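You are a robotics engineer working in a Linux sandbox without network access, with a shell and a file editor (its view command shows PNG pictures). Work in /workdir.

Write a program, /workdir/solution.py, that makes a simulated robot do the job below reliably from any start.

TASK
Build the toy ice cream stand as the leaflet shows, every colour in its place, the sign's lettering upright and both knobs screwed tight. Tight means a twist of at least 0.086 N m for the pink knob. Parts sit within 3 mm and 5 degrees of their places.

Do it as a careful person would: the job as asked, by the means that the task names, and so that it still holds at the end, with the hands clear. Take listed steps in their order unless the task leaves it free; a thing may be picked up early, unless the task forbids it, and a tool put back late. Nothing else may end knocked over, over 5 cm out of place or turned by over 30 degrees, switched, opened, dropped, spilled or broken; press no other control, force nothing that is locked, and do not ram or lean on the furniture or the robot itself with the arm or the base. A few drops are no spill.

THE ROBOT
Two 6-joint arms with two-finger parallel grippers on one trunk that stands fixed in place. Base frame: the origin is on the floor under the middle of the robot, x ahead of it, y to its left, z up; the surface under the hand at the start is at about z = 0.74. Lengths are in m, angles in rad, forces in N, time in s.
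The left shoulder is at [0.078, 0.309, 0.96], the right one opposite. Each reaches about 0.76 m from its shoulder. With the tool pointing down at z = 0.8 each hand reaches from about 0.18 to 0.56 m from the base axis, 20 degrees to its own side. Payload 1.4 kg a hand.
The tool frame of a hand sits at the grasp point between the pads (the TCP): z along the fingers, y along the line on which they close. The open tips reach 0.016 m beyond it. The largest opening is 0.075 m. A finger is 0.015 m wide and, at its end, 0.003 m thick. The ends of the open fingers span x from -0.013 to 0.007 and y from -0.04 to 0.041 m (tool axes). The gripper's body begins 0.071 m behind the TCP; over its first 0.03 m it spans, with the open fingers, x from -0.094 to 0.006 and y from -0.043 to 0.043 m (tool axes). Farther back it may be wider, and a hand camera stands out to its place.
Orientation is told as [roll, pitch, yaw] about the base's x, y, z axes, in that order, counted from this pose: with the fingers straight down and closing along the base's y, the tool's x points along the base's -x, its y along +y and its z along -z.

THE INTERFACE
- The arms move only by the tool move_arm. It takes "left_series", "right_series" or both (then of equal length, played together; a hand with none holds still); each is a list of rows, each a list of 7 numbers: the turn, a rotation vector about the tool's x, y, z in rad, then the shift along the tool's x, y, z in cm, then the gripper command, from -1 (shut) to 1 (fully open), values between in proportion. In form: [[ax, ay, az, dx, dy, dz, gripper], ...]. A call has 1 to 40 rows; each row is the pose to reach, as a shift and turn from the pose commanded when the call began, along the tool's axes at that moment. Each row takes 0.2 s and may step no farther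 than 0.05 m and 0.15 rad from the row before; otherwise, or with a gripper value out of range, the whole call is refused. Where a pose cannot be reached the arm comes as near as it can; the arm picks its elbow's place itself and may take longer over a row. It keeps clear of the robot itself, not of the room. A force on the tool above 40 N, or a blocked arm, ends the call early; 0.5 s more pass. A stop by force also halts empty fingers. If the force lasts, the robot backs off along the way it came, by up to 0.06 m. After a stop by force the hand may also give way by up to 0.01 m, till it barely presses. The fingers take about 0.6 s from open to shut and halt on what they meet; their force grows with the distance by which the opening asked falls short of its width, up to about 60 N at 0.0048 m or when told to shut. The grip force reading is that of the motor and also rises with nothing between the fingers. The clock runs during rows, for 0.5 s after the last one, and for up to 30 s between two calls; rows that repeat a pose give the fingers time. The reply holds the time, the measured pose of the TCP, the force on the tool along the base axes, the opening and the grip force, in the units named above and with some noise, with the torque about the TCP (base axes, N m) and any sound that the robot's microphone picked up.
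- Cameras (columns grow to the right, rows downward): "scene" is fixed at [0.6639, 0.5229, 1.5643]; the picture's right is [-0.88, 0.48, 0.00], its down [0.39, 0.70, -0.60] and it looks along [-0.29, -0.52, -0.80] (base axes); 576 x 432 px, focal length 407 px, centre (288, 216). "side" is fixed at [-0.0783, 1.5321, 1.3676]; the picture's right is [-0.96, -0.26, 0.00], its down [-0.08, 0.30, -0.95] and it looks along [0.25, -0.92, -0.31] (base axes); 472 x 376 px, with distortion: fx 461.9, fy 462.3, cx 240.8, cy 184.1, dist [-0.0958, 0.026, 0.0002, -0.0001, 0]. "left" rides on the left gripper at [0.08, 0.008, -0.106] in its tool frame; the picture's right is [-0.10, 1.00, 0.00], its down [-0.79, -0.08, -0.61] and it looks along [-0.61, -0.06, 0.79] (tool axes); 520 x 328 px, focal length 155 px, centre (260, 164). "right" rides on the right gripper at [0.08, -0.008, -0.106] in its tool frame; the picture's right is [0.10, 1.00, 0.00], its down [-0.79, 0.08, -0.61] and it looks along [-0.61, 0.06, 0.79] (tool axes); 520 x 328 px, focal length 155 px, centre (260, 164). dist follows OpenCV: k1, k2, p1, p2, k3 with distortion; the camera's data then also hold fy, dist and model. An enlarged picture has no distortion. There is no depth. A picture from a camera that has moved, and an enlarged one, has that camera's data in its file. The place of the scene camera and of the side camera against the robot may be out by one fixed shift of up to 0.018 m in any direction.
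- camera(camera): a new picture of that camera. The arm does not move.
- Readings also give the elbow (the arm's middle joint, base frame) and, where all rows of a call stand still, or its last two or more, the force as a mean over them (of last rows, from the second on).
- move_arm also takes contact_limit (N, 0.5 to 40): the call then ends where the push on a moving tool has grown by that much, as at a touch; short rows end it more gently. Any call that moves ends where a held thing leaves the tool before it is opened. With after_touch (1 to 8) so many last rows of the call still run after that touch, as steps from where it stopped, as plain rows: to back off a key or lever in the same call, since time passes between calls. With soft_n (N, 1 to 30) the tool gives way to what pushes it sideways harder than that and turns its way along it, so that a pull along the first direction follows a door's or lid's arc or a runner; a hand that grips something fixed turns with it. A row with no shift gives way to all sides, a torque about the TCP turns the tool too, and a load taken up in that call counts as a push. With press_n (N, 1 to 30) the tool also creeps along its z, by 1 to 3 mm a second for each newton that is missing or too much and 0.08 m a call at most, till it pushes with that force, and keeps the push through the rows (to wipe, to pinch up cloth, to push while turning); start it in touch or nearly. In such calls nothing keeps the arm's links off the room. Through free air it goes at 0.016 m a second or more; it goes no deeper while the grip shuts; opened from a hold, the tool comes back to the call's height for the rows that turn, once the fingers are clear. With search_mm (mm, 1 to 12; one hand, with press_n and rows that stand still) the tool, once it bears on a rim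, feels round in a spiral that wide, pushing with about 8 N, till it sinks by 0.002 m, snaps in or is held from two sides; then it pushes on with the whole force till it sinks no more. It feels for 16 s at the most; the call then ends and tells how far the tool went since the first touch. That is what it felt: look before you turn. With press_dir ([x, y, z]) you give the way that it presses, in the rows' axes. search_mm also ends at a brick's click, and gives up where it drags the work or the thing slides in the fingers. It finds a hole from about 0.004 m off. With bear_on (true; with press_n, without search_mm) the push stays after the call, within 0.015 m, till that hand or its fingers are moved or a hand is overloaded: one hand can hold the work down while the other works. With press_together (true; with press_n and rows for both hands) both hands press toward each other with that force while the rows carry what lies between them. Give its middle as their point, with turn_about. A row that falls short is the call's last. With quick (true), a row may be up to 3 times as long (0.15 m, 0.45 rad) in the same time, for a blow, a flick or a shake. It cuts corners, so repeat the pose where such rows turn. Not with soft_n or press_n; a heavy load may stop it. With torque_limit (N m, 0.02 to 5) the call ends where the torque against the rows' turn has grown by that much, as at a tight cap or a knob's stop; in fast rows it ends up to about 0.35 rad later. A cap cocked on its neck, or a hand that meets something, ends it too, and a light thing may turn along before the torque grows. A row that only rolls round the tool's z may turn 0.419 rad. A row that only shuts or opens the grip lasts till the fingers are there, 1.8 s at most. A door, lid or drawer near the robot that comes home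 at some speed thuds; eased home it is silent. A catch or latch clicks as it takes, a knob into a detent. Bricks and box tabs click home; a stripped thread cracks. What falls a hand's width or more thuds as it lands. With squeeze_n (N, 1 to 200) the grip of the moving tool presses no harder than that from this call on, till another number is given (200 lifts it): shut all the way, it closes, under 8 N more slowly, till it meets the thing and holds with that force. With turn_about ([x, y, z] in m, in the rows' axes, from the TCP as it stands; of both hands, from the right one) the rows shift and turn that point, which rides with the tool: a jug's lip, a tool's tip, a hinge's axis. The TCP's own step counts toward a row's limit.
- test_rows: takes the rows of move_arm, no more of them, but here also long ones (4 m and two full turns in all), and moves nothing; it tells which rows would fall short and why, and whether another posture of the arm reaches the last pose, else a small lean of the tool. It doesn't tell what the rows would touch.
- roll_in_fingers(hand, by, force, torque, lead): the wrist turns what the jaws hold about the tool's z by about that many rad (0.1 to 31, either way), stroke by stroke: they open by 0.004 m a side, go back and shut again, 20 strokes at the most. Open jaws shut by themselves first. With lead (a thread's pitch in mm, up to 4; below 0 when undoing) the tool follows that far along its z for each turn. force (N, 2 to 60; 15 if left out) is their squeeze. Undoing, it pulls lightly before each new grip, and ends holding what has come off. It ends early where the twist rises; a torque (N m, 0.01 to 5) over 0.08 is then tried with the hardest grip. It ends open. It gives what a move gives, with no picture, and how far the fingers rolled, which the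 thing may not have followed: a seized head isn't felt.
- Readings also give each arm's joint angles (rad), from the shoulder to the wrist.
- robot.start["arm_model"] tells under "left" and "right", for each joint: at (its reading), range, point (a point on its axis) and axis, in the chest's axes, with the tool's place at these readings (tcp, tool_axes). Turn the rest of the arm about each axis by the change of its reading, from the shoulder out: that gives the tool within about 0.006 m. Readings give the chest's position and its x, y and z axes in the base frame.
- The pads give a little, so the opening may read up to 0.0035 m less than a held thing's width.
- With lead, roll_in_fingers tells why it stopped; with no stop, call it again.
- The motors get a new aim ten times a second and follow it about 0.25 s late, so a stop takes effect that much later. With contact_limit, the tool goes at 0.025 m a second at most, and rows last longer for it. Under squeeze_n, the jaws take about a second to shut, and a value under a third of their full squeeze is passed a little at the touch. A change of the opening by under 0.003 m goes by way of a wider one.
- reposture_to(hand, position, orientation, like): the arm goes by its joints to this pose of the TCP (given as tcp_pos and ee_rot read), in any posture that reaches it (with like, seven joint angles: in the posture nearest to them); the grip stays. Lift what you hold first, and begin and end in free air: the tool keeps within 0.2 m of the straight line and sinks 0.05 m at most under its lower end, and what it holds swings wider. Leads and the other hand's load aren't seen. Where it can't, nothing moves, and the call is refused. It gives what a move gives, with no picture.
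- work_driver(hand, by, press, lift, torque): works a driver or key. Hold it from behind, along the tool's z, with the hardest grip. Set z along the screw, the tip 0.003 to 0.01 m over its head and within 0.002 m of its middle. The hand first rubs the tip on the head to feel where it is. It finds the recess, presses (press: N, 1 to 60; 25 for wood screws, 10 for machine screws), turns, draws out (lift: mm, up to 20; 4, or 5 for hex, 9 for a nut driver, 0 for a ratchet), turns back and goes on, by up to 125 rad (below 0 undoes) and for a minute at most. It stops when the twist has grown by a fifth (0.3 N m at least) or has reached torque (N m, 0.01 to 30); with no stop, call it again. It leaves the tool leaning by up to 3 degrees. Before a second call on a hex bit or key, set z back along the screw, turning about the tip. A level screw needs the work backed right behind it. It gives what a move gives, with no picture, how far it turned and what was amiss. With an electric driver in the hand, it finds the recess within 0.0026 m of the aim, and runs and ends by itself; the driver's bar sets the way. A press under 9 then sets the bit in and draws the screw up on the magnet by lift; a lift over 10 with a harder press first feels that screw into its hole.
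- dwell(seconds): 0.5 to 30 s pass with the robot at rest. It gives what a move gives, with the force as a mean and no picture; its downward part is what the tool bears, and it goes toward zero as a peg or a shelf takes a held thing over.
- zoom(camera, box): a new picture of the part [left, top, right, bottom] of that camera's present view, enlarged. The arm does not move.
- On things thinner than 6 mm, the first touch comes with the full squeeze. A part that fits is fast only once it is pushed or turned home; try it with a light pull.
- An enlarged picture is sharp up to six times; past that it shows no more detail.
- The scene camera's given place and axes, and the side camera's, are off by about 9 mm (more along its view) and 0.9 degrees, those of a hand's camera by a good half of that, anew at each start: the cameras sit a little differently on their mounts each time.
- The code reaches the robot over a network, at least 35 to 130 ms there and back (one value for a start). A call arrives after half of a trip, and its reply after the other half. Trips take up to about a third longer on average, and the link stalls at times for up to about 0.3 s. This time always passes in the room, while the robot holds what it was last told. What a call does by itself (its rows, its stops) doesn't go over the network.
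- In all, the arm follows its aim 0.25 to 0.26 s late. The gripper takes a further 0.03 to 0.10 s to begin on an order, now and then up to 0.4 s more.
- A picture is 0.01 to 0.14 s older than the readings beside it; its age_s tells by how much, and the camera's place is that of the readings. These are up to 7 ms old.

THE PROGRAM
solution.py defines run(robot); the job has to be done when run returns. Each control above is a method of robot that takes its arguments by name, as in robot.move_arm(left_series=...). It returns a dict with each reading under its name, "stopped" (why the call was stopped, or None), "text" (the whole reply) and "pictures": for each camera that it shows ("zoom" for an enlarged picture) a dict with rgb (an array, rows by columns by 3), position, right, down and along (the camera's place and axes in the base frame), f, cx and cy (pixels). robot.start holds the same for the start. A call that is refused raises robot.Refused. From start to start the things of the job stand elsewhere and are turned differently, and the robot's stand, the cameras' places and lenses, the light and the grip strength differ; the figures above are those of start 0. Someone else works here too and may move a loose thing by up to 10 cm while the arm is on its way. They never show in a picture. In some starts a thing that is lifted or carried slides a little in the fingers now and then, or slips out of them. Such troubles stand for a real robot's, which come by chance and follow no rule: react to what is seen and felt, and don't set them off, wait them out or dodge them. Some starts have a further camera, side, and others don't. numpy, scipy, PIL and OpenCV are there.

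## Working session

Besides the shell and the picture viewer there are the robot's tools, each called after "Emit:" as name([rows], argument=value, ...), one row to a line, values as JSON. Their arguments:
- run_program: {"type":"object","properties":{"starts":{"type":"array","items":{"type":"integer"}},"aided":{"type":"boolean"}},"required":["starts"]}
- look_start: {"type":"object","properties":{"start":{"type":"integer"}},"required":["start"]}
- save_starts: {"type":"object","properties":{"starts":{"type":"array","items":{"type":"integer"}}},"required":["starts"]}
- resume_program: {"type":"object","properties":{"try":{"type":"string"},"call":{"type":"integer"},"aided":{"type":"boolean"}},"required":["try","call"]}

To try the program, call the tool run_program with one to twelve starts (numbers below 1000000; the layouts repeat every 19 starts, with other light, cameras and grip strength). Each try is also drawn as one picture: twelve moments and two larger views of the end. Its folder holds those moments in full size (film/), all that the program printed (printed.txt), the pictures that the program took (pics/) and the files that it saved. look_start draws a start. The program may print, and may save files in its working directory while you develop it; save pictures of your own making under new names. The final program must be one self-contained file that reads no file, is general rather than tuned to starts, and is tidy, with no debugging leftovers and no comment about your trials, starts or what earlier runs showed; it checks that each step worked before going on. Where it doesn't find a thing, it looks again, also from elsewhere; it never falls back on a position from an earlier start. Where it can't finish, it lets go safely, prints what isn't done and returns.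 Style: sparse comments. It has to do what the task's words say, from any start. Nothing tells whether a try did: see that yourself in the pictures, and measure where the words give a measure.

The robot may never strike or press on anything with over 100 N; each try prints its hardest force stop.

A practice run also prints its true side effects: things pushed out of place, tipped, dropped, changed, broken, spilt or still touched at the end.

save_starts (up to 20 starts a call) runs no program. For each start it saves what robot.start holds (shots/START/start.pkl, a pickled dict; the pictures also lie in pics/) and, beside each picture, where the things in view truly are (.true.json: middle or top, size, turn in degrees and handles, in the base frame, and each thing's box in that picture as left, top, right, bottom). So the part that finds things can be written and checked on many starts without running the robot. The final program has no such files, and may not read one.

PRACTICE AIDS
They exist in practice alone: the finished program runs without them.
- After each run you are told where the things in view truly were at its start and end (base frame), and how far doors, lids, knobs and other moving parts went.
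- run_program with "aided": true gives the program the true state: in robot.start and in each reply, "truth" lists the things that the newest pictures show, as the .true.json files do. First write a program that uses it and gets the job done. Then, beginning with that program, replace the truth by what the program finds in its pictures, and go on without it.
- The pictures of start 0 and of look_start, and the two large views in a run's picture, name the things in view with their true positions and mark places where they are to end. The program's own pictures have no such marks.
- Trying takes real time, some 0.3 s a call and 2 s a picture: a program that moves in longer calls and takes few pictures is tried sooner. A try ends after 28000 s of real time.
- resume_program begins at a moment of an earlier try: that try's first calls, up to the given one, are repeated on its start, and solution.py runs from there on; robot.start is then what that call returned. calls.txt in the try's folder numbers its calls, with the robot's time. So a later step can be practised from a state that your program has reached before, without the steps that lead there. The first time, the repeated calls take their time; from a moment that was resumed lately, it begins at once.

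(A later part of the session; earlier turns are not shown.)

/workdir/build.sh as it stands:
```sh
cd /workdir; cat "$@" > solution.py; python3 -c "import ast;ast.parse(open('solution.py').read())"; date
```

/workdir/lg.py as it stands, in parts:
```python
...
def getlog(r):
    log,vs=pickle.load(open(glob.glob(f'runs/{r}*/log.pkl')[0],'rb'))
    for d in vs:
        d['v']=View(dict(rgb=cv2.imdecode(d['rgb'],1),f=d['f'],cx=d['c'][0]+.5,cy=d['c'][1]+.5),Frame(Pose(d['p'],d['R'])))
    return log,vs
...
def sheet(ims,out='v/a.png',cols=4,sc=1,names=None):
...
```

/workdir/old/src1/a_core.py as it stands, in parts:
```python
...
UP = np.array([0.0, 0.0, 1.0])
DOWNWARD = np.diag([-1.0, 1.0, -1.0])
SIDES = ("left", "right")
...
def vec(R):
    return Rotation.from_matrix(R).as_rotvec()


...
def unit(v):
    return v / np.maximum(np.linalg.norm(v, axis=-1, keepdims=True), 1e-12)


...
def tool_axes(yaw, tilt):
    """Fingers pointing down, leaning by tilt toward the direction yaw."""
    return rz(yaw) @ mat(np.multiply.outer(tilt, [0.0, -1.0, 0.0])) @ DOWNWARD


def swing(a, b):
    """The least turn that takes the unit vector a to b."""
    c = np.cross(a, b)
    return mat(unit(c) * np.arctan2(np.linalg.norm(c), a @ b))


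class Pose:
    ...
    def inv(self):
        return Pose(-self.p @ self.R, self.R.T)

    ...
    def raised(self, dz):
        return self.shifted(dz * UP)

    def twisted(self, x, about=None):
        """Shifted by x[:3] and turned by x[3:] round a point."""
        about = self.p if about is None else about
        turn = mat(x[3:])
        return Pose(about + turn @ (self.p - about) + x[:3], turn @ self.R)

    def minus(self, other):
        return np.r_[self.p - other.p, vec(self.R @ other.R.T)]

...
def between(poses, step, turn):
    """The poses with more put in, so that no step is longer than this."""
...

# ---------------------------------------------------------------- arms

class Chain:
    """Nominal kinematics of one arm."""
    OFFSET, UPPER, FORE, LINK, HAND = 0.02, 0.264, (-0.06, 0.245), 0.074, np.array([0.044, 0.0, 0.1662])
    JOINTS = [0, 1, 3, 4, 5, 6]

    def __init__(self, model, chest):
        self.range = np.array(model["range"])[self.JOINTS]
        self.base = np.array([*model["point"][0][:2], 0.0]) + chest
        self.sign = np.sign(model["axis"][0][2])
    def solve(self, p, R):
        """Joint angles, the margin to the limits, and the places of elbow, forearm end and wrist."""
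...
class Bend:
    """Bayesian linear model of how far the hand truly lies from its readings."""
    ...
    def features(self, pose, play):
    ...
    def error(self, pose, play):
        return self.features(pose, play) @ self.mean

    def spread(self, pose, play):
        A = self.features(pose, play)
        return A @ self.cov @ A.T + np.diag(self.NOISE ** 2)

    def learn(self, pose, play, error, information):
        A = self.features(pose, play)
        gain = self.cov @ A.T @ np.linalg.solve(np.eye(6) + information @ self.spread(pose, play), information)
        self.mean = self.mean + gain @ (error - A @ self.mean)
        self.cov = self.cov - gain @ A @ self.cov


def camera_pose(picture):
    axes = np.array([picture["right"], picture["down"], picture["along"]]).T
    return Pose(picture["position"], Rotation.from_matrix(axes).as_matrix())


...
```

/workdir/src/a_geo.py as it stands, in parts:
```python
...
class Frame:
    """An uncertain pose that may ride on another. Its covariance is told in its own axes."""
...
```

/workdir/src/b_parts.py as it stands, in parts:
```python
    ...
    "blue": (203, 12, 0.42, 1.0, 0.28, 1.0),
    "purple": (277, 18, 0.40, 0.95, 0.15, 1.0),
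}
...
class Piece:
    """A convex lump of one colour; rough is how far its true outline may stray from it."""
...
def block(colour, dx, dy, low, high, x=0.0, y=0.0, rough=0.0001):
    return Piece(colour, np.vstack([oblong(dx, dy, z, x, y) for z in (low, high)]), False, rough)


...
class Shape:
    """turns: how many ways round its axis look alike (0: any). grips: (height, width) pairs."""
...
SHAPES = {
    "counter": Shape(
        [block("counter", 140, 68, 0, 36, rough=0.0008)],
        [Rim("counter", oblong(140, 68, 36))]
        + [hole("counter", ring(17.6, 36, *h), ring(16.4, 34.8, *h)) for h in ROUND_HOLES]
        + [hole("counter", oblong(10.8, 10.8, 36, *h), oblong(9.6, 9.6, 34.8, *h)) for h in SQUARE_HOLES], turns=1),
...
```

View /workdir/v/a.png

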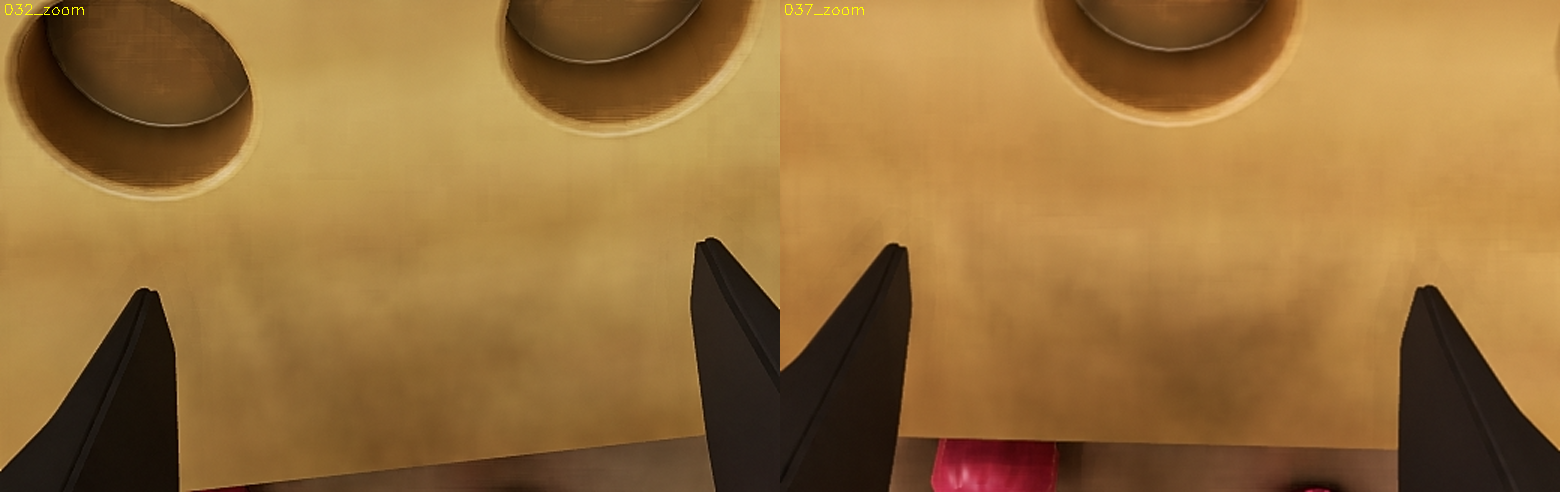

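```bash
cd /workdir; python3 - <<'E'
s=open('old/src1/a_core.py').read()
i=s.index('class Chain:'); j=s.index('def camera_pose')
open('src/d_arm.py','w').write('''

# ---------------------------------------------------------------- arms

'''+s[i:j]+'''# the finger's cross-sections along the tool: z, least and most x, thickness
FINGER = [(16, -9, 4, 3), (-14, -38, 6, 8), (-50, -75, 6, 23), (-70, -94, 6, 40)]


def finger(side, low, high):
    return Piece("dark", np.array([[x, side * y, z] for z, back, front, thick in (low, high)
                                   for x in (back, front) for y in (0, thick)]) / 1000, rough=0.0003)


FINGERS = {side: [finger(side, *pair) for pair in zip(FINGER, FINGER[1:])] for side in (-1, 1)}
HAND = [block("dark", 50, 56, -105, -71, -44, rough=0.0005), block("dark", 34, 34, -200, -105, -44, rough=0.001),
        block("dark", 30, 30, -196, -136, -90, rough=0.001)]
LENS = [block("dark", 16, 16, -131, -99, 88, rough=0.001), block("dark", 45, 8, -150, -112, 30, rough=0.001)]
LIMBS = [block("dark", 40, 40, -35, 1000 * length + 35, rough=0.002) for length in (0.074, 0.252, 0.264)]
SHAPES["tip-1"], SHAPES["tip1"] = Shape(FINGERS[-1][:1]), Shape(FINGERS[1][:1])


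def zoom_box(frame, picture, points, most):
    """The part of a camera's picture that holds these points."""
    q = frame.pose.inv()(points)
    u = picture["f"] * q[:, :2] / np.maximum(q[:, 2:], 0.01) + [picture["cx"], picture["cy"]]
    size = np.array(picture["rgb"].shape[1::-1], float)
    low, high = np.clip(u.min(0), 0, size), np.clip(u.max(0), 0, size)
    span = size * np.clip(((high - low) / size).max(), 1 / most, 1)
    low = np.clip((low + high - span) / 2, 0, size - span)
    return [int(round(v)) for v in (*low, *(low + span))]


def cube(centre, radius):
    return centre + radius * np.array([[x, y, z] for x in (-1, 1) for y in (-1, 1) for z in (-1, 1)])


class Camera:
    def __init__(self, robot, name, frame=None):
        self.robot, self.name, self.first, self.gains = robot, name, robot.start["pictures"][name], np.ones(3)
        self.frame = frame or Frame(camera_pose(self.first), spread(0.012, 0.012, 0.02, 0.014, 0.014, 0.014))

    def take(self, points, most=6.0):
        box = zoom_box(self.frame, self.first, points, most)
        return self.robot.zoom(camera=self.name, box=box)["pictures"]["zoom"]


class Arm:
    """One arm, moved by where its fingers truly are."""

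    def __init__(self, robot, side):
        self.robot, self.side = robot, side
        start = robot.start
        self.chain = Chain(start["arm_model"][side], np.array(start["chest position"]))
        self.bend = Bend(self.chain)
        self.play, self.azimuth, self.fingers = 0.0, None, Pose(np.zeros(3))
        self.hand, self.held = Frame(None), None
        self.opening = start[side + "_width"]
        self.note(start)
        self.command = self.read
        self.mount = self.read.inv() * camera_pose(start["pictures"][side])
        self.camera = Camera(robot, side, Frame(self.mount, None, self.hand))

    def note(self, reply):
        side = self.side
        self.width, self.force = reply[side + "_width"], np.array(reply[side + "_force"])
        self.torque, self.text = np.array(reply[side + "_torque"]), reply["text"]
        self.set_reading(Pose(reply[side + "_tcp_pos"],
                              Rotation.from_euler("xyz", reply[side + "_ee_rot"]).as_matrix() @ DOWNWARD))

    def set_reading(self, read):
        azimuth = self.chain.solve(read.p, read.R)[0][0]
        if self.azimuth is not None:
            self.play = np.clip(self.play + (azimuth - self.azimuth) / 0.002, -1, 1)
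        self.read, self.azimuth, pose = read, azimuth, self.true(read)
        axes = np.kron(np.eye(2), pose.R)
        self.hand.put(pose, axes.T @ self.bend.spread(read, self.play) @ axes)

    def true(self, read):
        return read.twisted(self.bend.error(read, self.play)) * self.fingers

    @property
    def pose(self):
        return self.hand.local

    def reading_for(self, pose):
        goal = read = pose * self.fingers.inv()
        for _ in range(3):
            read = goal.twisted(-self.bend.error(read, self.play))
        return read

    def learn(self):
        """Teaches the model of the arm what a fit has found out about the hand."""
        axes = np.kron(np.eye(2), self.pose.R)
        after, before = np.linalg.inv(axes @ self.hand.cov @ axes.T), self.bend.spread(self.read, self.play)
        change = (self.pose * self.fingers.inv()).minus(self.read) - self.bend.error(self.read, self.play)
        self.bend.learn(self.read, self.play, after @ change, after - np.linalg.inv(before))

    def solids(self, own_view=False):
        pose = self.pose
        found = [(piece, pose * Pose([0, side * self.width / 2, 0]), self) for side in (-1, 1) for piece in FINGERS[side]]
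        found += [(piece, pose, self) for piece in HAND + ([] if own_view else LENS)]
        elbow, end, wrist = self.chain.solve(pose.p, pose.R)[2]
        joints = [wrist, end, elbow, self.chain.base]
        return found + [(limb, Pose(a, swing(UP, unit(b - a))), self) for limb, a, b in zip(LIMBS, joints, joints[1:])]

    def call(self, name, **options):
        reply = getattr(self.robot, name)(**options)
        self.note(reply)
        return reply

    def send(self, reads, **options):
        """Plays poses, given as readings, as the rows of one call."""
        grip = float(np.clip(2 * self.opening / 0.075 - 1, -1, 1))
        steps = [self.command.inv() * r for r in reads]
        rows = [[*map(float, vec(s.R)), *map(float, 100 * s.p), grip] for s in steps]
        reply = self.call("move_arm", **{self.side + "_series": rows}, **options)
        if "press_n" in options or "soft_n" in options:
            self.command = self.read
        elif reply["stopped"]:
            way = between([self.command, *reads], 0.0005, 0.005)
            self.command = min(way, key=lambda r: norm(r.minus(self.read) * [1, 1, 1, 0.1, 0.1, 0.1]))
        else:
            self.command = reads[-1]
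        return reply["stopped"]

    def follow(self, reads, step=0.035, turn=0.12, rest=0, **options):
        rows = between([self.command, *reads], step, turn)[1:] + [reads[-1]] * rest
        for k in range(0, len(rows), 40):
            stopped = self.send(rows[k:k + 40], **options)
            if stopped:
                return stopped
        return None

    def move(self, *poses, **options):
        return self.follow([self.reading_for(p) for p in poses], **options)

    def nudge(self, shift, turn=(0, 0, 0), about=None, **options):
        return self.follow([self.command.twisted(np.r_[shift, turn], about)], **options)

    def open_to(self, width, rest=2, **options):
        self.opening = width
        return self.send([self.command] * (1 + rest), **options)
''')
s=open('src/d_arm.py').read()
a=s.index('    def learn(self, pose, play, error'); b=s.index('# the finger')
s=s[:a]+'''    def learn(self, pose, play, pull, information):
        """Takes in a sighting, given as its information and its pull away from the prediction."""
        A = self.features(pose, play)
        gain = self.cov @ A.T @ np.linalg.inv(np.eye(6) + information @ self.spread(pose, play))
        self.mean = self.mean + gain @ pull
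        self.cov = self.cov - gain @ information @ A @ self.cov


'''+s[b:]
open('src/d_arm.py','w').write(s)
s=open('src/b_parts.py').read()
s=s.replace('''    "purple": (277''','''    "dark": (0, 180, 0.0, 1.0, 0.0, 0.2),
    "purple": (277''')
open('src/b_parts.py','w').write(s)
E
cat > src/x_dev.py <<'E'


import pickle, time, sys
D = np.radians
class Spy:
    """Logs every call."""
    def __init__(s, robot):
        s.r = robot; s.start = robot.start; s.Refused = robot.Refused; s.log = []; s.truth = robot.start.get('truth'); s.n = 0; s.t = 0; s.views = []
        s.f = open('dbg.txt', 'w')
    def __getattr__(s, name):
        def f(**k):
            r = getattr(s.r, name)(**k); s.n += 1
            s.t = r.get('time_s', s.t)
            if r.get('truth'): s.truth = r['truth']
            s.log.append((name, k, {a: b for a, b in r.items() if a != 'pictures'}, {c: {x: y for x, y in p.items() if x != 'rgb'} for c, p in r['pictures'].items()}))
            return r
        return f
    def say(s, *a):
        np.set_printoptions(precision=4, suppress=True, linewidth=200, legacy='1.25')
        print(f'[{s.n} {s.t}]', *a, file=s.f, flush=True)
    def keep(s, name, pic, **k):
        P = camera_pose(pic)
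        s.views.append(dict(name=name, n=s.n, rgb=cv2.imencode('.png', pic['rgb'])[1], p=P.p, R=P.R, f=pic['f'], c=np.array([pic['cx'], pic['cy']]) - .5, truth=s.truth, **k))
    def save(s):
        pickle.dump((s.log, s.views), open('log.pkl', 'wb'))
E
cat > exp.py <<'E'
def run(robot):
    robot=Spy(robot)
    try: go(robot)
    finally: robot.save()
def go(robot):
    arms=[Arm(robot,s) for s in SIDES]; truth=robot.truth
    for a in arms:
        a.park=Pose([.27,-.43*a.chain.sign,.99],tool_axes(0,0)); a.move(a.pose.raised(max(0,.99-a.pose.p[2])),a.park)
    c=np.array([t for t in truth if 'counter' in t['name']][0]['centre'])
    def keep(name,cam,pts): robot.keep(name,cam.take(pts),cam=cam.name,arms={a.side:(a.read.p,a.read.R,a.width) for a in arms})
    cams=[Camera(robot,n) for n in ('scene','side') if n in robot.start['pictures']]
    S=cams[0]
    keep('all',S,np.array([[x,y,z] for x in(.18,.75) for y in(-.5,.5) for z in(.74,.9)]))
    for cam in cams: keep('counter',cam,cube(c,1)*0+c+cube(np.zeros(3),1)*[.13,.14,.02])
    for y in(-.3,0,.3): keep('tile',S,cube(np.zeros(3),1)*[.22,.18,.02]+[.42,y,.76])
    keep('leaflet',S,cube(np.zeros(3),1)*[.06,.2,.12]+[.75,.0,.86])
    for a in arms:
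        sg=-a.chain.sign
        keep('park',a.camera,cube(np.zeros(3),1)*[.22,.3,.02]+[.42,.25*sg,.76])
        for p,yaw,t in(([.33,.15,1.01],-10,5),([.4,.3,1.01],0,15)):
            a.move(Pose([p[0],p[1]*sg,p[2]],tool_axes(D(yaw*sg),D(t))),rest=1)
            keep('survey',a.camera,cube(np.zeros(3),1)*[.22,.3,.02]+[.42,.2*sg,.76])
            keep('counter',a.camera,cube(np.zeros(3),1)*[.1,.15,.02]+c)
        a.move(a.park)
    if abs(c[0]-.412)<.001 or abs(c[0]-.353)<.001:
        for t in truth:
            if 'counter' not in t['name']:
                for cam in cams: keep('part '+t['name'],cam,cube(np.array(t['centre']),max(t['size'])/2))
        for k in ([[.538,-.008,.755],[.513,-.094,.755]] if c[0]>.4 else []):
            for cam in cams: keep('part knob',cam,cube(np.array(k),.02))
E
bash build.sh src/[a-w]_*.py src/x_dev.py exp.py
```

```text
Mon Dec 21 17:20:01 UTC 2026
```

Emit:
run_program(starts=[0,1,2,3,4,5,6,7,8,9], aided=true)

```text
start 0: the program ran to its end; ended at 19 s after 55 calls; force stops 0; side effects: none; picture: runs/011_start0/film.png
truly, at the start (base frame, m): toy ice cream counter middle [0.353, 0.009, 0.758], turned -86.0 degrees; toy cone middle [0.565, 0.172, 0.773], turned -76.0 degrees; pink toy scoop middle [0.288, -0.204, 0.762], turned 14.0 degrees; brown toy scoop middle [0.222, -0.373, 0.762], turned -62.0 degrees; toy cream swirl middle [0.476, 0.13, 0.757], turned -176.0 degrees; toy cone middle [0.411, -0.338, 0.773], turned 139.0 degrees; yellow toy scoop middle [0.438, 0.341, 0.762], turned -159.0 degrees; green toy scoop middle [0.345, 0.197, 0.762], turned -71.0 degrees; toy cherry middle [0.248, -0.278, 0.754], turned 32.0 degrees; toy cone middle [0.308, 0.278, 0.773], turned 123.0 degrees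; blue toy scoop middle [0.572, 0.074, 0.762], turned -83.0 degrees; purple toy scoop middle [0.311, 0.394, 0.762], turned 85.0 degrees; toy toffee stick middle [0.307, -0.324, 0.759], turned 110.0 degrees; green post middle [0.515, -0.089, 0.851], turned -121.0 degrees; green post middle [0.486, -0.137, 0.851], turned -121.0 degrees; ice cream sign middle [0.197, 0.015, 0.76], turned -96.0 degrees
truly, at the end (base frame, m): toy ice cream counter middle [0.353, 0.009, 0.758], turned -86.0 degrees; toy cone middle [0.565, 0.172, 0.773], turned -76.0 degrees; pink toy scoop middle [0.288, -0.204, 0.762], turned 14.0 degrees; brown toy scoop middle [0.222, -0.373, 0.762], turned -62.0 degrees; toy cream swirl middle [0.476, 0.13, 0.757], turned -176.0 degrees; toy cone middle [0.411, -0.338, 0.773], turned 139.0 degrees; yellow toy scoop middle [0.438, 0.341, 0.762], turned -159.0 degrees; green toy scoop middle [0.345, 0.197, 0.762], turned -71.0 degrees; toy cherry middle [0.248, -0.278, 0.754], turned 32.0 degrees; toy cone middle [0.308, 0.278, 0.773], turned 123.0 degrees; blue toy scoop middle [0.572, 0.074, 0.762], turned -83.0 degrees; purple toy scoop middle [0.311, 0.394, 0.762], turned 85.0 degrees; toy toffee stick middle [0.307, -0.324, 0.759], turned 110.0 degrees; green post middle [0.515, -0.089, 0.851], turned -121.0 degrees; green post middle [0.486, -0.137, 0.851], turned -121.0 degrees; ice cream sign middle [0.197, 0.015, 0.76], turned -96.0 degrees

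start 1: the program ran to its end; ended at 19 s after 25 calls; force stops 0; side effects: none; picture: runs/011_start1/film.png
truly, at the start (base frame, m): toy ice cream counter middle [0.449, -0.05, 0.758], turned -91.0 degrees; toy cone middle [0.368, 0.177, 0.773], turned -147.0 degrees; pink toy scoop middle [0.438, -0.396, 0.762], turned 90.0 degrees; brown toy scoop middle [0.365, -0.284, 0.762], turned 63.0 degrees; toy cream swirl middle [0.594, -0.024, 0.757], turned 119.0 degrees; toy cone middle [0.654, -0.051, 0.773], turned -95.0 degrees; yellow toy scoop middle [0.581, 0.153, 0.762], turned -110.0 degrees; green toy scoop middle [0.333, 0.098, 0.762], turned 87.0 degrees; toy cherry middle [0.462, -0.338, 0.754], turned -76.0 degrees; toy cone middle [0.543, 0.336, 0.773], turned -52.0 degrees; blue toy scoop middle [0.457, -0.267, 0.762], turned 171.0 degrees; purple toy scoop middle [0.458, 0.222, 0.762], turned 151.0 degrees; toy toffee stick middle [0.282, -0.283, 0.759], turned 73.0 degrees; green post middle [0.577, -0.213, 0.851], turned -98.0 degrees; green post middle [0.57, -0.268, 0.851], turned -98.0 degrees; ice cream sign middle [0.3, -0.077, 0.76], turned -85.0 degrees
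truly, at the end (base frame, m): toy ice cream counter middle [0.449, -0.05, 0.758], turned -91.0 degrees; toy cone middle [0.368, 0.177, 0.773], turned -147.0 degrees; pink toy scoop middle [0.438, -0.396, 0.762], turned 90.0 degrees; brown toy scoop middle [0.365, -0.284, 0.762], turned 63.0 degrees; toy cream swirl middle [0.594, -0.024, 0.757], turned 119.0 degrees; toy cone middle [0.654, -0.051, 0.773], turned -95.0 degrees; yellow toy scoop middle [0.581, 0.153, 0.762], turned -110.0 degrees; green toy scoop middle [0.333, 0.098, 0.762], turned 87.0 degrees; toy cherry middle [0.462, -0.338, 0.754], turned -76.0 degrees; toy cone middle [0.543, 0.336, 0.773], turned -52.0 degrees; blue toy scoop middle [0.457, -0.267, 0.762], turned 171.0 degrees; purple toy scoop middle [0.458, 0.222, 0.762], turned 151.0 degrees; toy toffee stick middle [0.282, -0.283, 0.759], turned 73.0 degrees; green post middle [0.577, -0.213, 0.851], turned -98.0 degrees; green post middle [0.57, -0.268, 0.851], turned -98.0 degrees; ice cream sign middle [0.3, -0.077, 0.76], turned -85.0 degrees

start 2: the program ran to its end; ended at 20 s after 25 calls; force stops 0; side effects: none; picture: runs/011_start2/film.png
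truly, at the start (base frame, m): toy ice cream counter middle [0.403, -0.058, 0.758], turned -87.0 degrees; toy cone middle [0.622, -0.095, 0.773], turned 149.0 degrees; pink toy scoop middle [0.359, -0.313, 0.762], turned -170.0 degrees; brown toy scoop middle [0.402, -0.437, 0.762], turned 62.0 degrees; toy cream swirl middle [0.497, 0.115, 0.757], turned 180.0 degrees; toy cone middle [0.534, -0.193, 0.773], turned -70.0 degrees; yellow toy scoop middle [0.569, 0.13, 0.762], turned 112.0 degrees; green toy scoop middle [0.265, 0.108, 0.762], turned -113.0 degrees; toy cherry middle [0.599, -0.235, 0.754], turned -89.0 degrees; toy cone middle [0.437, 0.187, 0.773], turned -53.0 degrees; blue toy scoop middle [0.612, -0.372, 0.762], turned -140.0 degrees; purple toy scoop middle [0.563, 0.207, 0.762], turned 111.0 degrees; toy toffee stick middle [0.266, -0.323, 0.759], turned -66.0 degrees; green post middle [0.487, -0.27, 0.851], turned -88.0 degrees; green post middle [0.49, -0.326, 0.851], turned -88.0 degrees; ice cream sign middle [0.251, -0.107, 0.76], turned -97.0 degrees
truly, at the end (base frame, m): toy ice cream counter middle [0.403, -0.058, 0.758], turned -87.0 degrees; toy cone middle [0.622, -0.095, 0.773], turned 149.0 degrees; pink toy scoop middle [0.359, -0.313, 0.762], turned -170.0 degrees; brown toy scoop middle [0.402, -0.437, 0.762], turned 62.0 degrees; toy cream swirl middle [0.497, 0.115, 0.757], turned 180.0 degrees; toy cone middle [0.534, -0.193, 0.773], turned -70.0 degrees; yellow toy scoop middle [0.569, 0.13, 0.762], turned 112.0 degrees; green toy scoop middle [0.265, 0.108, 0.762], turned -113.0 degrees; toy cherry middle [0.599, -0.235, 0.754], turned -89.0 degrees; toy cone middle [0.437, 0.187, 0.773], turned -53.0 degrees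; blue toy scoop middle [0.612, -0.372, 0.762], turned -140.0 degrees; purple toy scoop middle [0.563, 0.207, 0.762], turned 111.0 degrees; toy toffee stick middle [0.266, -0.323, 0.759], turned -66.0 degrees; green post middle [0.487, -0.27, 0.851], turned -88.0 degrees; green post middle [0.49, -0.326, 0.851], turned -88.0 degrees; ice cream sign middle [0.251, -0.107, 0.76], turned -97.0 degrees

start 3: the program ran to its end; ended at 21 s after 59 calls; force stops 0; side effects: none; picture: runs/011_start3/film.png
truly, at the start (base frame, m): toy ice cream counter middle [0.412, -0.059, 0.758], turned -86.0 degrees; toy cone middle [0.278, 0.219, 0.773], turned -162.0 degrees; pink toy scoop middle [0.334, -0.287, 0.762], turned -108.0 degrees; brown toy scoop middle [0.34, -0.456, 0.762], turned 70.0 degrees; toy cream swirl middle [0.604, 0.268, 0.757], turned 2.0 degrees; toy cone middle [0.56, -0.23, 0.773], turned 120.0 degrees; yellow toy scoop middle [0.44, 0.191, 0.762], turned 15.0 degrees; green toy scoop middle [0.34, 0.3, 0.762], turned 9.0 degrees; toy cherry middle [0.596, -0.099, 0.754], turned -16.0 degrees; toy cone middle [0.279, 0.132, 0.773], turned -43.0 degrees; blue toy scoop middle [0.499, -0.457, 0.762], turned -24.0 degrees; purple toy scoop middle [0.433, 0.276, 0.762], turned 40.0 degrees; toy toffee stick middle [0.222, -0.087, 0.759], turned 156.0 degrees; green post middle [0.508, -0.308, 0.851], turned -86.0 degrees; green post middle [0.512, -0.364, 0.851], turned -86.0 degrees; ice cream sign middle [0.274, -0.077, 0.76], turned -90.0 degrees
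truly, at the end (base frame, m): toy ice cream counter middle [0.412, -0.059, 0.758], turned -86.0 degrees; toy cone middle [0.278, 0.219, 0.773], turned -162.0 degrees; pink toy scoop middle [0.334, -0.287, 0.762], turned -108.0 degrees; brown toy scoop middle [0.34, -0.456, 0.762], turned 70.0 degrees; toy cream swirl middle [0.604, 0.268, 0.757], turned 2.0 degrees; toy cone middle [0.56, -0.23, 0.773], turned 120.0 degrees; yellow toy scoop middle [0.44, 0.191, 0.762], turned 15.0 degrees; green toy scoop middle [0.34, 0.3, 0.762], turned 9.0 degrees; toy cherry middle [0.596, -0.099, 0.754], turned -16.0 degrees; toy cone middle [0.279, 0.132, 0.773], turned -43.0 degrees; blue toy scoop middle [0.499, -0.457, 0.762], turned -24.0 degrees; purple toy scoop middle [0.433, 0.276, 0.762], turned 40.0 degrees; toy toffee stick middle [0.222, -0.087, 0.759], turned 156.0 degrees; green post middle [0.508, -0.308, 0.851], turned -86.0 degrees; green post middle [0.512, -0.364, 0.851], turned -86.0 degrees; ice cream sign middle [0.274, -0.077, 0.76], turned -90.0 degrees

start 4: the program ran to its end; ended at 17 s after 25 calls; force stops 0; side effects: none; picture: runs/011_start4/film.png
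truly, at the start (base frame, m): toy ice cream counter middle [0.476, 0.015, 0.758], turned -6.0 degrees; toy cone middle [0.572, 0.156, 0.773], turned 50.0 degrees; pink toy scoop middle [0.338, -0.186, 0.762], turned 2.0 degrees; brown toy scoop middle [0.479, -0.181, 0.762], turned -79.0 degrees; toy cream swirl middle [0.478, 0.314, 0.757], turned 72.0 degrees; toy cone middle [0.505, -0.269, 0.773], turned 165.0 degrees; yellow toy scoop middle [0.381, 0.144, 0.762], turned 2.0 degrees; green toy scoop middle [0.288, 0.217, 0.762], turned 11.0 degrees; toy cherry middle [0.406, -0.401, 0.754], turned -104.0 degrees; toy cone middle [0.249, 0.309, 0.773], turned 57.0 degrees; blue toy scoop middle [0.313, -0.384, 0.762], turned 0.0 degrees; purple toy scoop middle [0.59, 0.334, 0.762], turned 18.0 degrees; toy toffee stick middle [0.473, -0.103, 0.759], turned 178.0 degrees; green post middle [0.632, -0.124, 0.851], turned -125.0 degrees; green post middle [0.6, -0.17, 0.851], turned -125.0 degrees; ice cream sign middle [0.288, -0.097, 0.76], turned -90.0 degrees
truly, at the end (base frame, m): toy ice cream counter middle [0.476, 0.015, 0.758], turned -6.0 degrees; toy cone middle [0.572, 0.156, 0.773], turned 50.0 degrees; pink toy scoop middle [0.338, -0.186, 0.762], turned 2.0 degrees; brown toy scoop middle [0.479, -0.181, 0.762], turned -79.0 degrees; toy cream swirl middle [0.478, 0.314, 0.757], turned 72.0 degrees; toy cone middle [0.505, -0.269, 0.773], turned 165.0 degrees; yellow toy scoop middle [0.381, 0.144, 0.762], turned 2.0 degrees; green toy scoop middle [0.288, 0.217, 0.762], turned 11.0 degrees; toy cherry middle [0.406, -0.401, 0.754], turned -104.0 degrees; toy cone middle [0.249, 0.309, 0.773], turned 57.0 degrees; blue toy scoop middle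 [0.313, -0.384, 0.762], turned 0.0 degrees; purple toy scoop middle [0.59, 0.334, 0.762], turned 18.0 degrees; toy toffee stick middle [0.473, -0.103, 0.759], turned 178.0 degrees; green post middle [0.632, -0.124, 0.851], turned -125.0 degrees; green post middle [0.6, -0.17, 0.851], turned -125.0 degrees; ice cream sign middle [0.288, -0.097, 0.76], turned -90.0 degrees

start 5: the program ran to its end; ended at 19 s after 25 calls; force stops 0; side effects: none; picture: runs/011_start5/film.png
truly, at the start (base frame, m): toy ice cream counter middle [0.47, -0.08, 0.758], turned -90.0 degrees; toy cone middle [0.669, 0.031, 0.773], turned 11.0 degrees; pink toy scoop middle [0.419, -0.291, 0.762], turned -42.0 degrees; brown toy scoop middle [0.438, -0.385, 0.762], turned 11.0 degrees; toy cream swirl middle [0.672, -0.082, 0.757], turned 86.0 degrees; toy cone middle [0.544, -0.474, 0.773], turned -135.0 degrees; yellow toy scoop middle [0.364, 0.113, 0.762], turned -177.0 degrees; green toy scoop middle [0.647, 0.112, 0.762], turned 107.0 degrees; toy cherry middle [0.326, -0.3, 0.754], turned 174.0 degrees; toy cone middle [0.511, 0.197, 0.773], turned 140.0 degrees; blue toy scoop middle [0.378, -0.462, 0.762], turned -56.0 degrees; purple toy scoop middle [0.349, 0.294, 0.762], turned -134.0 degrees; toy toffee stick middle [0.621, -0.048, 0.759], turned 106.0 degrees; green post middle [0.549, -0.265, 0.851], turned -75.0 degrees; green post middle [0.564, -0.319, 0.851], turned -75.0 degrees; ice cream sign middle [0.348, -0.064, 0.76], turned -88.0 degrees
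truly, at the end (base frame, m): toy ice cream counter middle [0.47, -0.08, 0.758], turned -90.0 degrees; toy cone middle [0.669, 0.031, 0.773], turned 11.0 degrees; pink toy scoop middle [0.419, -0.291, 0.762], turned -42.0 degrees; brown toy scoop middle [0.438, -0.385, 0.762], turned 11.0 degrees; toy cream swirl middle [0.672, -0.082, 0.757], turned 86.0 degrees; toy cone middle [0.544, -0.474, 0.773], turned -135.0 degrees; yellow toy scoop middle [0.364, 0.113, 0.762], turned -177.0 degrees; green toy scoop middle [0.647, 0.112, 0.762], turned 107.0 degrees; toy cherry middle [0.326, -0.3, 0.754], turned 174.0 degrees; toy cone middle [0.511, 0.197, 0.773], turned 140.0 degrees; blue toy scoop middle [0.378, -0.462, 0.762], turned -56.0 degrees; purple toy scoop middle [0.349, 0.294, 0.762], turned -134.0 degrees; toy toffee stick middle [0.621, -0.048, 0.759], turned 106.0 degrees; green post middle [0.549, -0.265, 0.851], turned -75.0 degrees; green post middle [0.564, -0.319, 0.851], turned -75.0 degrees; ice cream sign middle [0.348, -0.064, 0.76], turned -88.0 degrees

start 6: the program ran to its end; ended at 21 s after 25 calls; force stops 0; side effects: none; picture: runs/011_start6/film.png
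truly, at the start (base frame, m): toy ice cream counter middle [0.389, -0.009, 0.758], turned 91.0 degrees; toy cone middle [0.504, -0.025, 0.773], turned -2.0 degrees; pink toy scoop middle [0.304, -0.21, 0.762], turned 70.0 degrees; brown toy scoop middle [0.614, -0.282, 0.762], turned 154.0 degrees; toy cream swirl middle [0.617, -0.037, 0.757], turned -41.0 degrees; toy cone middle [0.277, -0.365, 0.773], turned 71.0 degrees; yellow toy scoop middle [0.568, 0.162, 0.762], turned -66.0 degrees; green toy scoop middle [0.259, 0.184, 0.762], turned -69.0 degrees; toy cherry middle [0.236, -0.134, 0.754], turned 124.0 degrees; toy cone middle [0.389, 0.24, 0.773], turned -166.0 degrees; blue toy scoop middle [0.544, -0.366, 0.762], turned 176.0 degrees; purple toy scoop middle [0.313, 0.34, 0.762], turned -5.0 degrees; toy toffee stick middle [0.536, -0.175, 0.759], turned -29.0 degrees; green post middle [0.403, -0.227, 0.851], turned -70.0 degrees; green post middle [0.422, -0.28, 0.851], turned -70.0 degrees; ice cream sign middle [0.285, -0.03, 0.76], turned -90.0 degrees
truly, at the end (base frame, m): toy ice cream counter middle [0.389, -0.009, 0.758], turned 91.0 degrees; toy cone middle [0.504, -0.025, 0.773], turned -2.0 degrees; pink toy scoop middle [0.304, -0.21, 0.762], turned 70.0 degrees; brown toy scoop middle [0.614, -0.282, 0.762], turned 154.0 degrees; toy cream swirl middle [0.617, -0.037, 0.757], turned -41.0 degrees; toy cone middle [0.277, -0.365, 0.773], turned 71.0 degrees; yellow toy scoop middle [0.568, 0.162, 0.762], turned -66.0 degrees; green toy scoop middle [0.259, 0.184, 0.762], turned -69.0 degrees; toy cherry middle [0.236, -0.134, 0.754], turned 124.0 degrees; toy cone middle [0.389, 0.24, 0.773], turned -166.0 degrees; blue toy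 scoop middle [0.544, -0.366, 0.762], turned 176.0 degrees; purple toy scoop middle [0.313, 0.34, 0.762], turned -5.0 degrees; toy toffee stick middle [0.536, -0.175, 0.759], turned -29.0 degrees; green post middle [0.403, -0.227, 0.851], turned -70.0 degrees; green post middle [0.422, -0.28, 0.851], turned -70.0 degrees; ice cream sign middle [0.285, -0.03, 0.76], turned -90.0 degrees

start 7: the program ran to its end; ended at 19 s after 25 calls; force stops 0; side effects: none; picture: runs/011_start7/film.png
truly, at the start (base frame, m): toy ice cream counter middle [0.411, -0.085, 0.758], turned -95.0 degrees; toy cone middle [0.284, 0.148, 0.773], turned -29.0 degrees; pink toy scoop middle [0.354, -0.462, 0.762], turned 80.0 degrees; brown toy scoop middle [0.439, -0.461, 0.762], turned -94.0 degrees; toy cream swirl middle [0.572, 0.09, 0.757], turned 120.0 degrees; toy cone middle [0.624, -0.094, 0.773], turned 30.0 degrees; yellow toy scoop middle [0.475, 0.147, 0.762], turned 15.0 degrees; green toy scoop middle [0.385, 0.151, 0.762], turned -56.0 degrees; toy cherry middle [0.265, -0.296, 0.754], turned -7.0 degrees; toy cone middle [0.256, 0.281, 0.773], turned 35.0 degrees; blue toy scoop middle [0.45, -0.298, 0.762], turned -16.0 degrees; purple toy scoop middle [0.352, 0.265, 0.762], turned 145.0 degrees; toy toffee stick middle [0.351, -0.323, 0.759], turned 168.0 degrees; green post middle [0.583, -0.231, 0.851], turned -63.0 degrees; green post middle [0.609, -0.28, 0.851], turned -63.0 degrees; ice cream sign middle [0.255, -0.101, 0.76], turned -92.0 degrees
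truly, at the end (base frame, m): toy ice cream counter middle [0.411, -0.085, 0.758], turned -95.0 degrees; toy cone middle [0.284, 0.148, 0.773], turned -29.0 degrees; pink toy scoop middle [0.354, -0.462, 0.762], turned 80.0 degrees; brown toy scoop middle [0.439, -0.461, 0.762], turned -94.0 degrees; toy cream swirl middle [0.572, 0.09, 0.757], turned 120.0 degrees; toy cone middle [0.624, -0.094, 0.773], turned 30.0 degrees; yellow toy scoop middle [0.475, 0.147, 0.762], turned 15.0 degrees; green toy scoop middle [0.385, 0.151, 0.762], turned -56.0 degrees; toy cherry middle [0.265, -0.296, 0.754], turned -7.0 degrees; toy cone middle [0.256, 0.281, 0.773], turned 35.0 degrees; blue toy scoop middle [0.45, -0.298, 0.762], turned -16.0 degrees; purple toy scoop middle [0.352, 0.265, 0.762], turned 145.0 degrees; toy toffee stick middle [0.351, -0.323, 0.759], turned 168.0 degrees; green post middle [0.583, -0.231, 0.851], turned -63.0 degrees; green post middle [0.609, -0.28, 0.851], turned -63.0 degrees; ice cream sign middle [0.255, -0.101, 0.76], turned -92.0 degrees

start 8: the program ran to its end; ended at 19 s after 25 calls; force stops 0; side effects: none; picture: runs/011_start8/film.png
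truly, at the start (base frame, m): toy ice cream counter middle [0.439, -0.044, 0.758], turned -88.0 degrees; toy cone middle [0.571, 0.092, 0.773], turned -32.0 degrees; pink toy scoop middle [0.362, -0.458, 0.762], turned 70.0 degrees; brown toy scoop middle [0.237, -0.187, 0.762], turned -83.0 degrees; toy cream swirl middle [0.424, 0.144, 0.757], turned -14.0 degrees; toy cone middle [0.386, -0.308, 0.773], turned 50.0 degrees; yellow toy scoop middle [0.579, -0.023, 0.762], turned -95.0 degrees; green toy scoop middle [0.248, 0.203, 0.762], turned -83.0 degrees; toy cherry middle [0.315, -0.269, 0.754], turned -102.0 degrees; toy cone middle [0.484, 0.227, 0.773], turned 44.0 degrees; blue toy scoop middle [0.601, -0.104, 0.762], turned -99.0 degrees; purple toy scoop middle [0.318, 0.324, 0.762], turned 90.0 degrees; toy toffee stick middle [0.58, -0.395, 0.759], turned -51.0 degrees; green post middle [0.562, -0.273, 0.851], turned -110.0 degrees; green post middle [0.543, -0.326, 0.851], turned -110.0 degrees; ice cream sign middle [0.327, -0.033, 0.76], turned -90.0 degrees
truly, at the end (base frame, m): toy ice cream counter middle [0.439, -0.044, 0.758], turned -88.0 degrees; toy cone middle [0.571, 0.092, 0.773], turned -32.0 degrees; pink toy scoop middle [0.362, -0.458, 0.762], turned 70.0 degrees; brown toy scoop middle [0.237, -0.187, 0.762], turned -83.0 degrees; toy cream swirl middle [0.424, 0.144, 0.757], turned -14.0 degrees; toy cone middle [0.386, -0.308, 0.773], turned 50.0 degrees; yellow toy scoop middle [0.579, -0.023, 0.762], turned -95.0 degrees; green toy scoop middle [0.248, 0.203, 0.762], turned -83.0 degrees; toy cherry middle [0.315, -0.269, 0.754], turned -102.0 degrees; toy cone middle [0.484, 0.227, 0.773], turned 44.0 degrees;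 blue toy scoop middle [0.601, -0.104, 0.762], turned -99.0 degrees; purple toy scoop middle [0.318, 0.324, 0.762], turned 90.0 degrees; toy toffee stick middle [0.58, -0.395, 0.759], turned -51.0 degrees; green post middle [0.562, -0.273, 0.851], turned -110.0 degrees; green post middle [0.543, -0.326, 0.851], turned -110.0 degrees; ice cream sign middle [0.327, -0.033, 0.76], turned -90.0 degrees

start 9: the program ran to its end; ended at 17 s after 25 calls; force stops 0; side effects: none; picture: runs/011_start9/film.png
truly, at the start (base frame, m): toy ice cream counter middle [0.417, -0.047, 0.758], turned -87.0 degrees; toy cone middle [0.443, 0.218, 0.773], turned 102.0 degrees; pink toy scoop middle [0.322, -0.384, 0.762], turned 38.0 degrees; brown toy scoop middle [0.279, -0.221, 0.762], turned -12.0 degrees; toy cream swirl middle [0.519, 0.28, 0.757], turned -152.0 degrees; toy cone middle [0.595, 0.081, 0.773], turned -11.0 degrees; yellow toy scoop middle [0.598, 0.146, 0.762], turned 176.0 degrees; green toy scoop middle [0.263, 0.179, 0.762], turned -49.0 degrees; toy cherry middle [0.319, -0.305, 0.754], turned 169.0 degrees; toy cone middle [0.359, 0.221, 0.773], turned -100.0 degrees; blue toy scoop middle [0.462, -0.404, 0.762], turned 128.0 degrees; purple toy scoop middle [0.317, 0.325, 0.762], turned -22.0 degrees; toy toffee stick middle [0.242, -0.045, 0.759], turned 35.0 degrees; green post middle [0.567, -0.2, 0.851], turned -110.0 degrees; green post middle [0.548, -0.252, 0.851], turned -110.0 degrees; ice cream sign middle [0.285, -0.03, 0.76], turned -90.0 degrees
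truly, at the end (base frame, m): toy ice cream counter middle [0.417, -0.047, 0.758], turned -87.0 degrees; toy cone middle [0.443, 0.218, 0.773], turned 102.0 degrees; pink toy scoop middle [0.322, -0.384, 0.762], turned 38.0 degrees; brown toy scoop middle [0.279, -0.221, 0.762], turned -12.0 degrees; toy cream swirl middle [0.519, 0.28, 0.757], turned -152.0 degrees; toy cone middle [0.595, 0.081, 0.773], turned -11.0 degrees; yellow toy scoop middle [0.598, 0.146, 0.762], turned 176.0 degrees; green toy scoop middle [0.263, 0.179, 0.762], turned -49.0 degrees; toy cherry middle [0.319, -0.305, 0.754], turned 169.0 degrees; toy cone middle [0.359, 0.221, 0.773], turned -100.0 degrees; blue toy scoop middle [0.462, -0.404, 0.762], turned 128.0 degrees; purple toy scoop middle [0.317, 0.325, 0.762], turned -22.0 degrees; toy toffee stick middle [0.242, -0.045, 0.759], turned 35.0 degrees; green post middle [0.567, -0.2, 0.851], turned -110.0 degrees; green post middle [0.548, -0.252, 0.851], turned -110.0 degrees; ice cream sign middle [0.285, -0.03, 0.76], turned -90.0 degrees
```

```bash
cd /workdir; cat > e10.py <<'E'
exec(open('lg.py').read())
ims=[];names=[]
for n in (3,0):
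    log,vs=getlog(f'011_start{n}')
    for d in vs:
        if d['name'].startswith('part') and d['cam']=='side' and 'post' not in d['name'] and 'sign' not in d['name']:
            r=d['v'].rgb; h,w=r.shape[:2]; ims.append(cv2.resize(r[h//2-80:h//2+80,w//2-70:w//2+70],None,fx=2,fy=2,interpolation=cv2.INTER_CUBIC)); names.append(d['name'][5:])
sheet(ims,cols=7,names=names)
ims=[]
for n in range(10):
    log,vs=getlog(f'011_start{n}'); ims+=[d['v'].rgb for d in vs if d['name']=='leaflet']
sheet(ims,'v/b.png',cols=4,sc=.85,names=list(range(10)))
E
python3 e10.py
```

```text
(no output)
```

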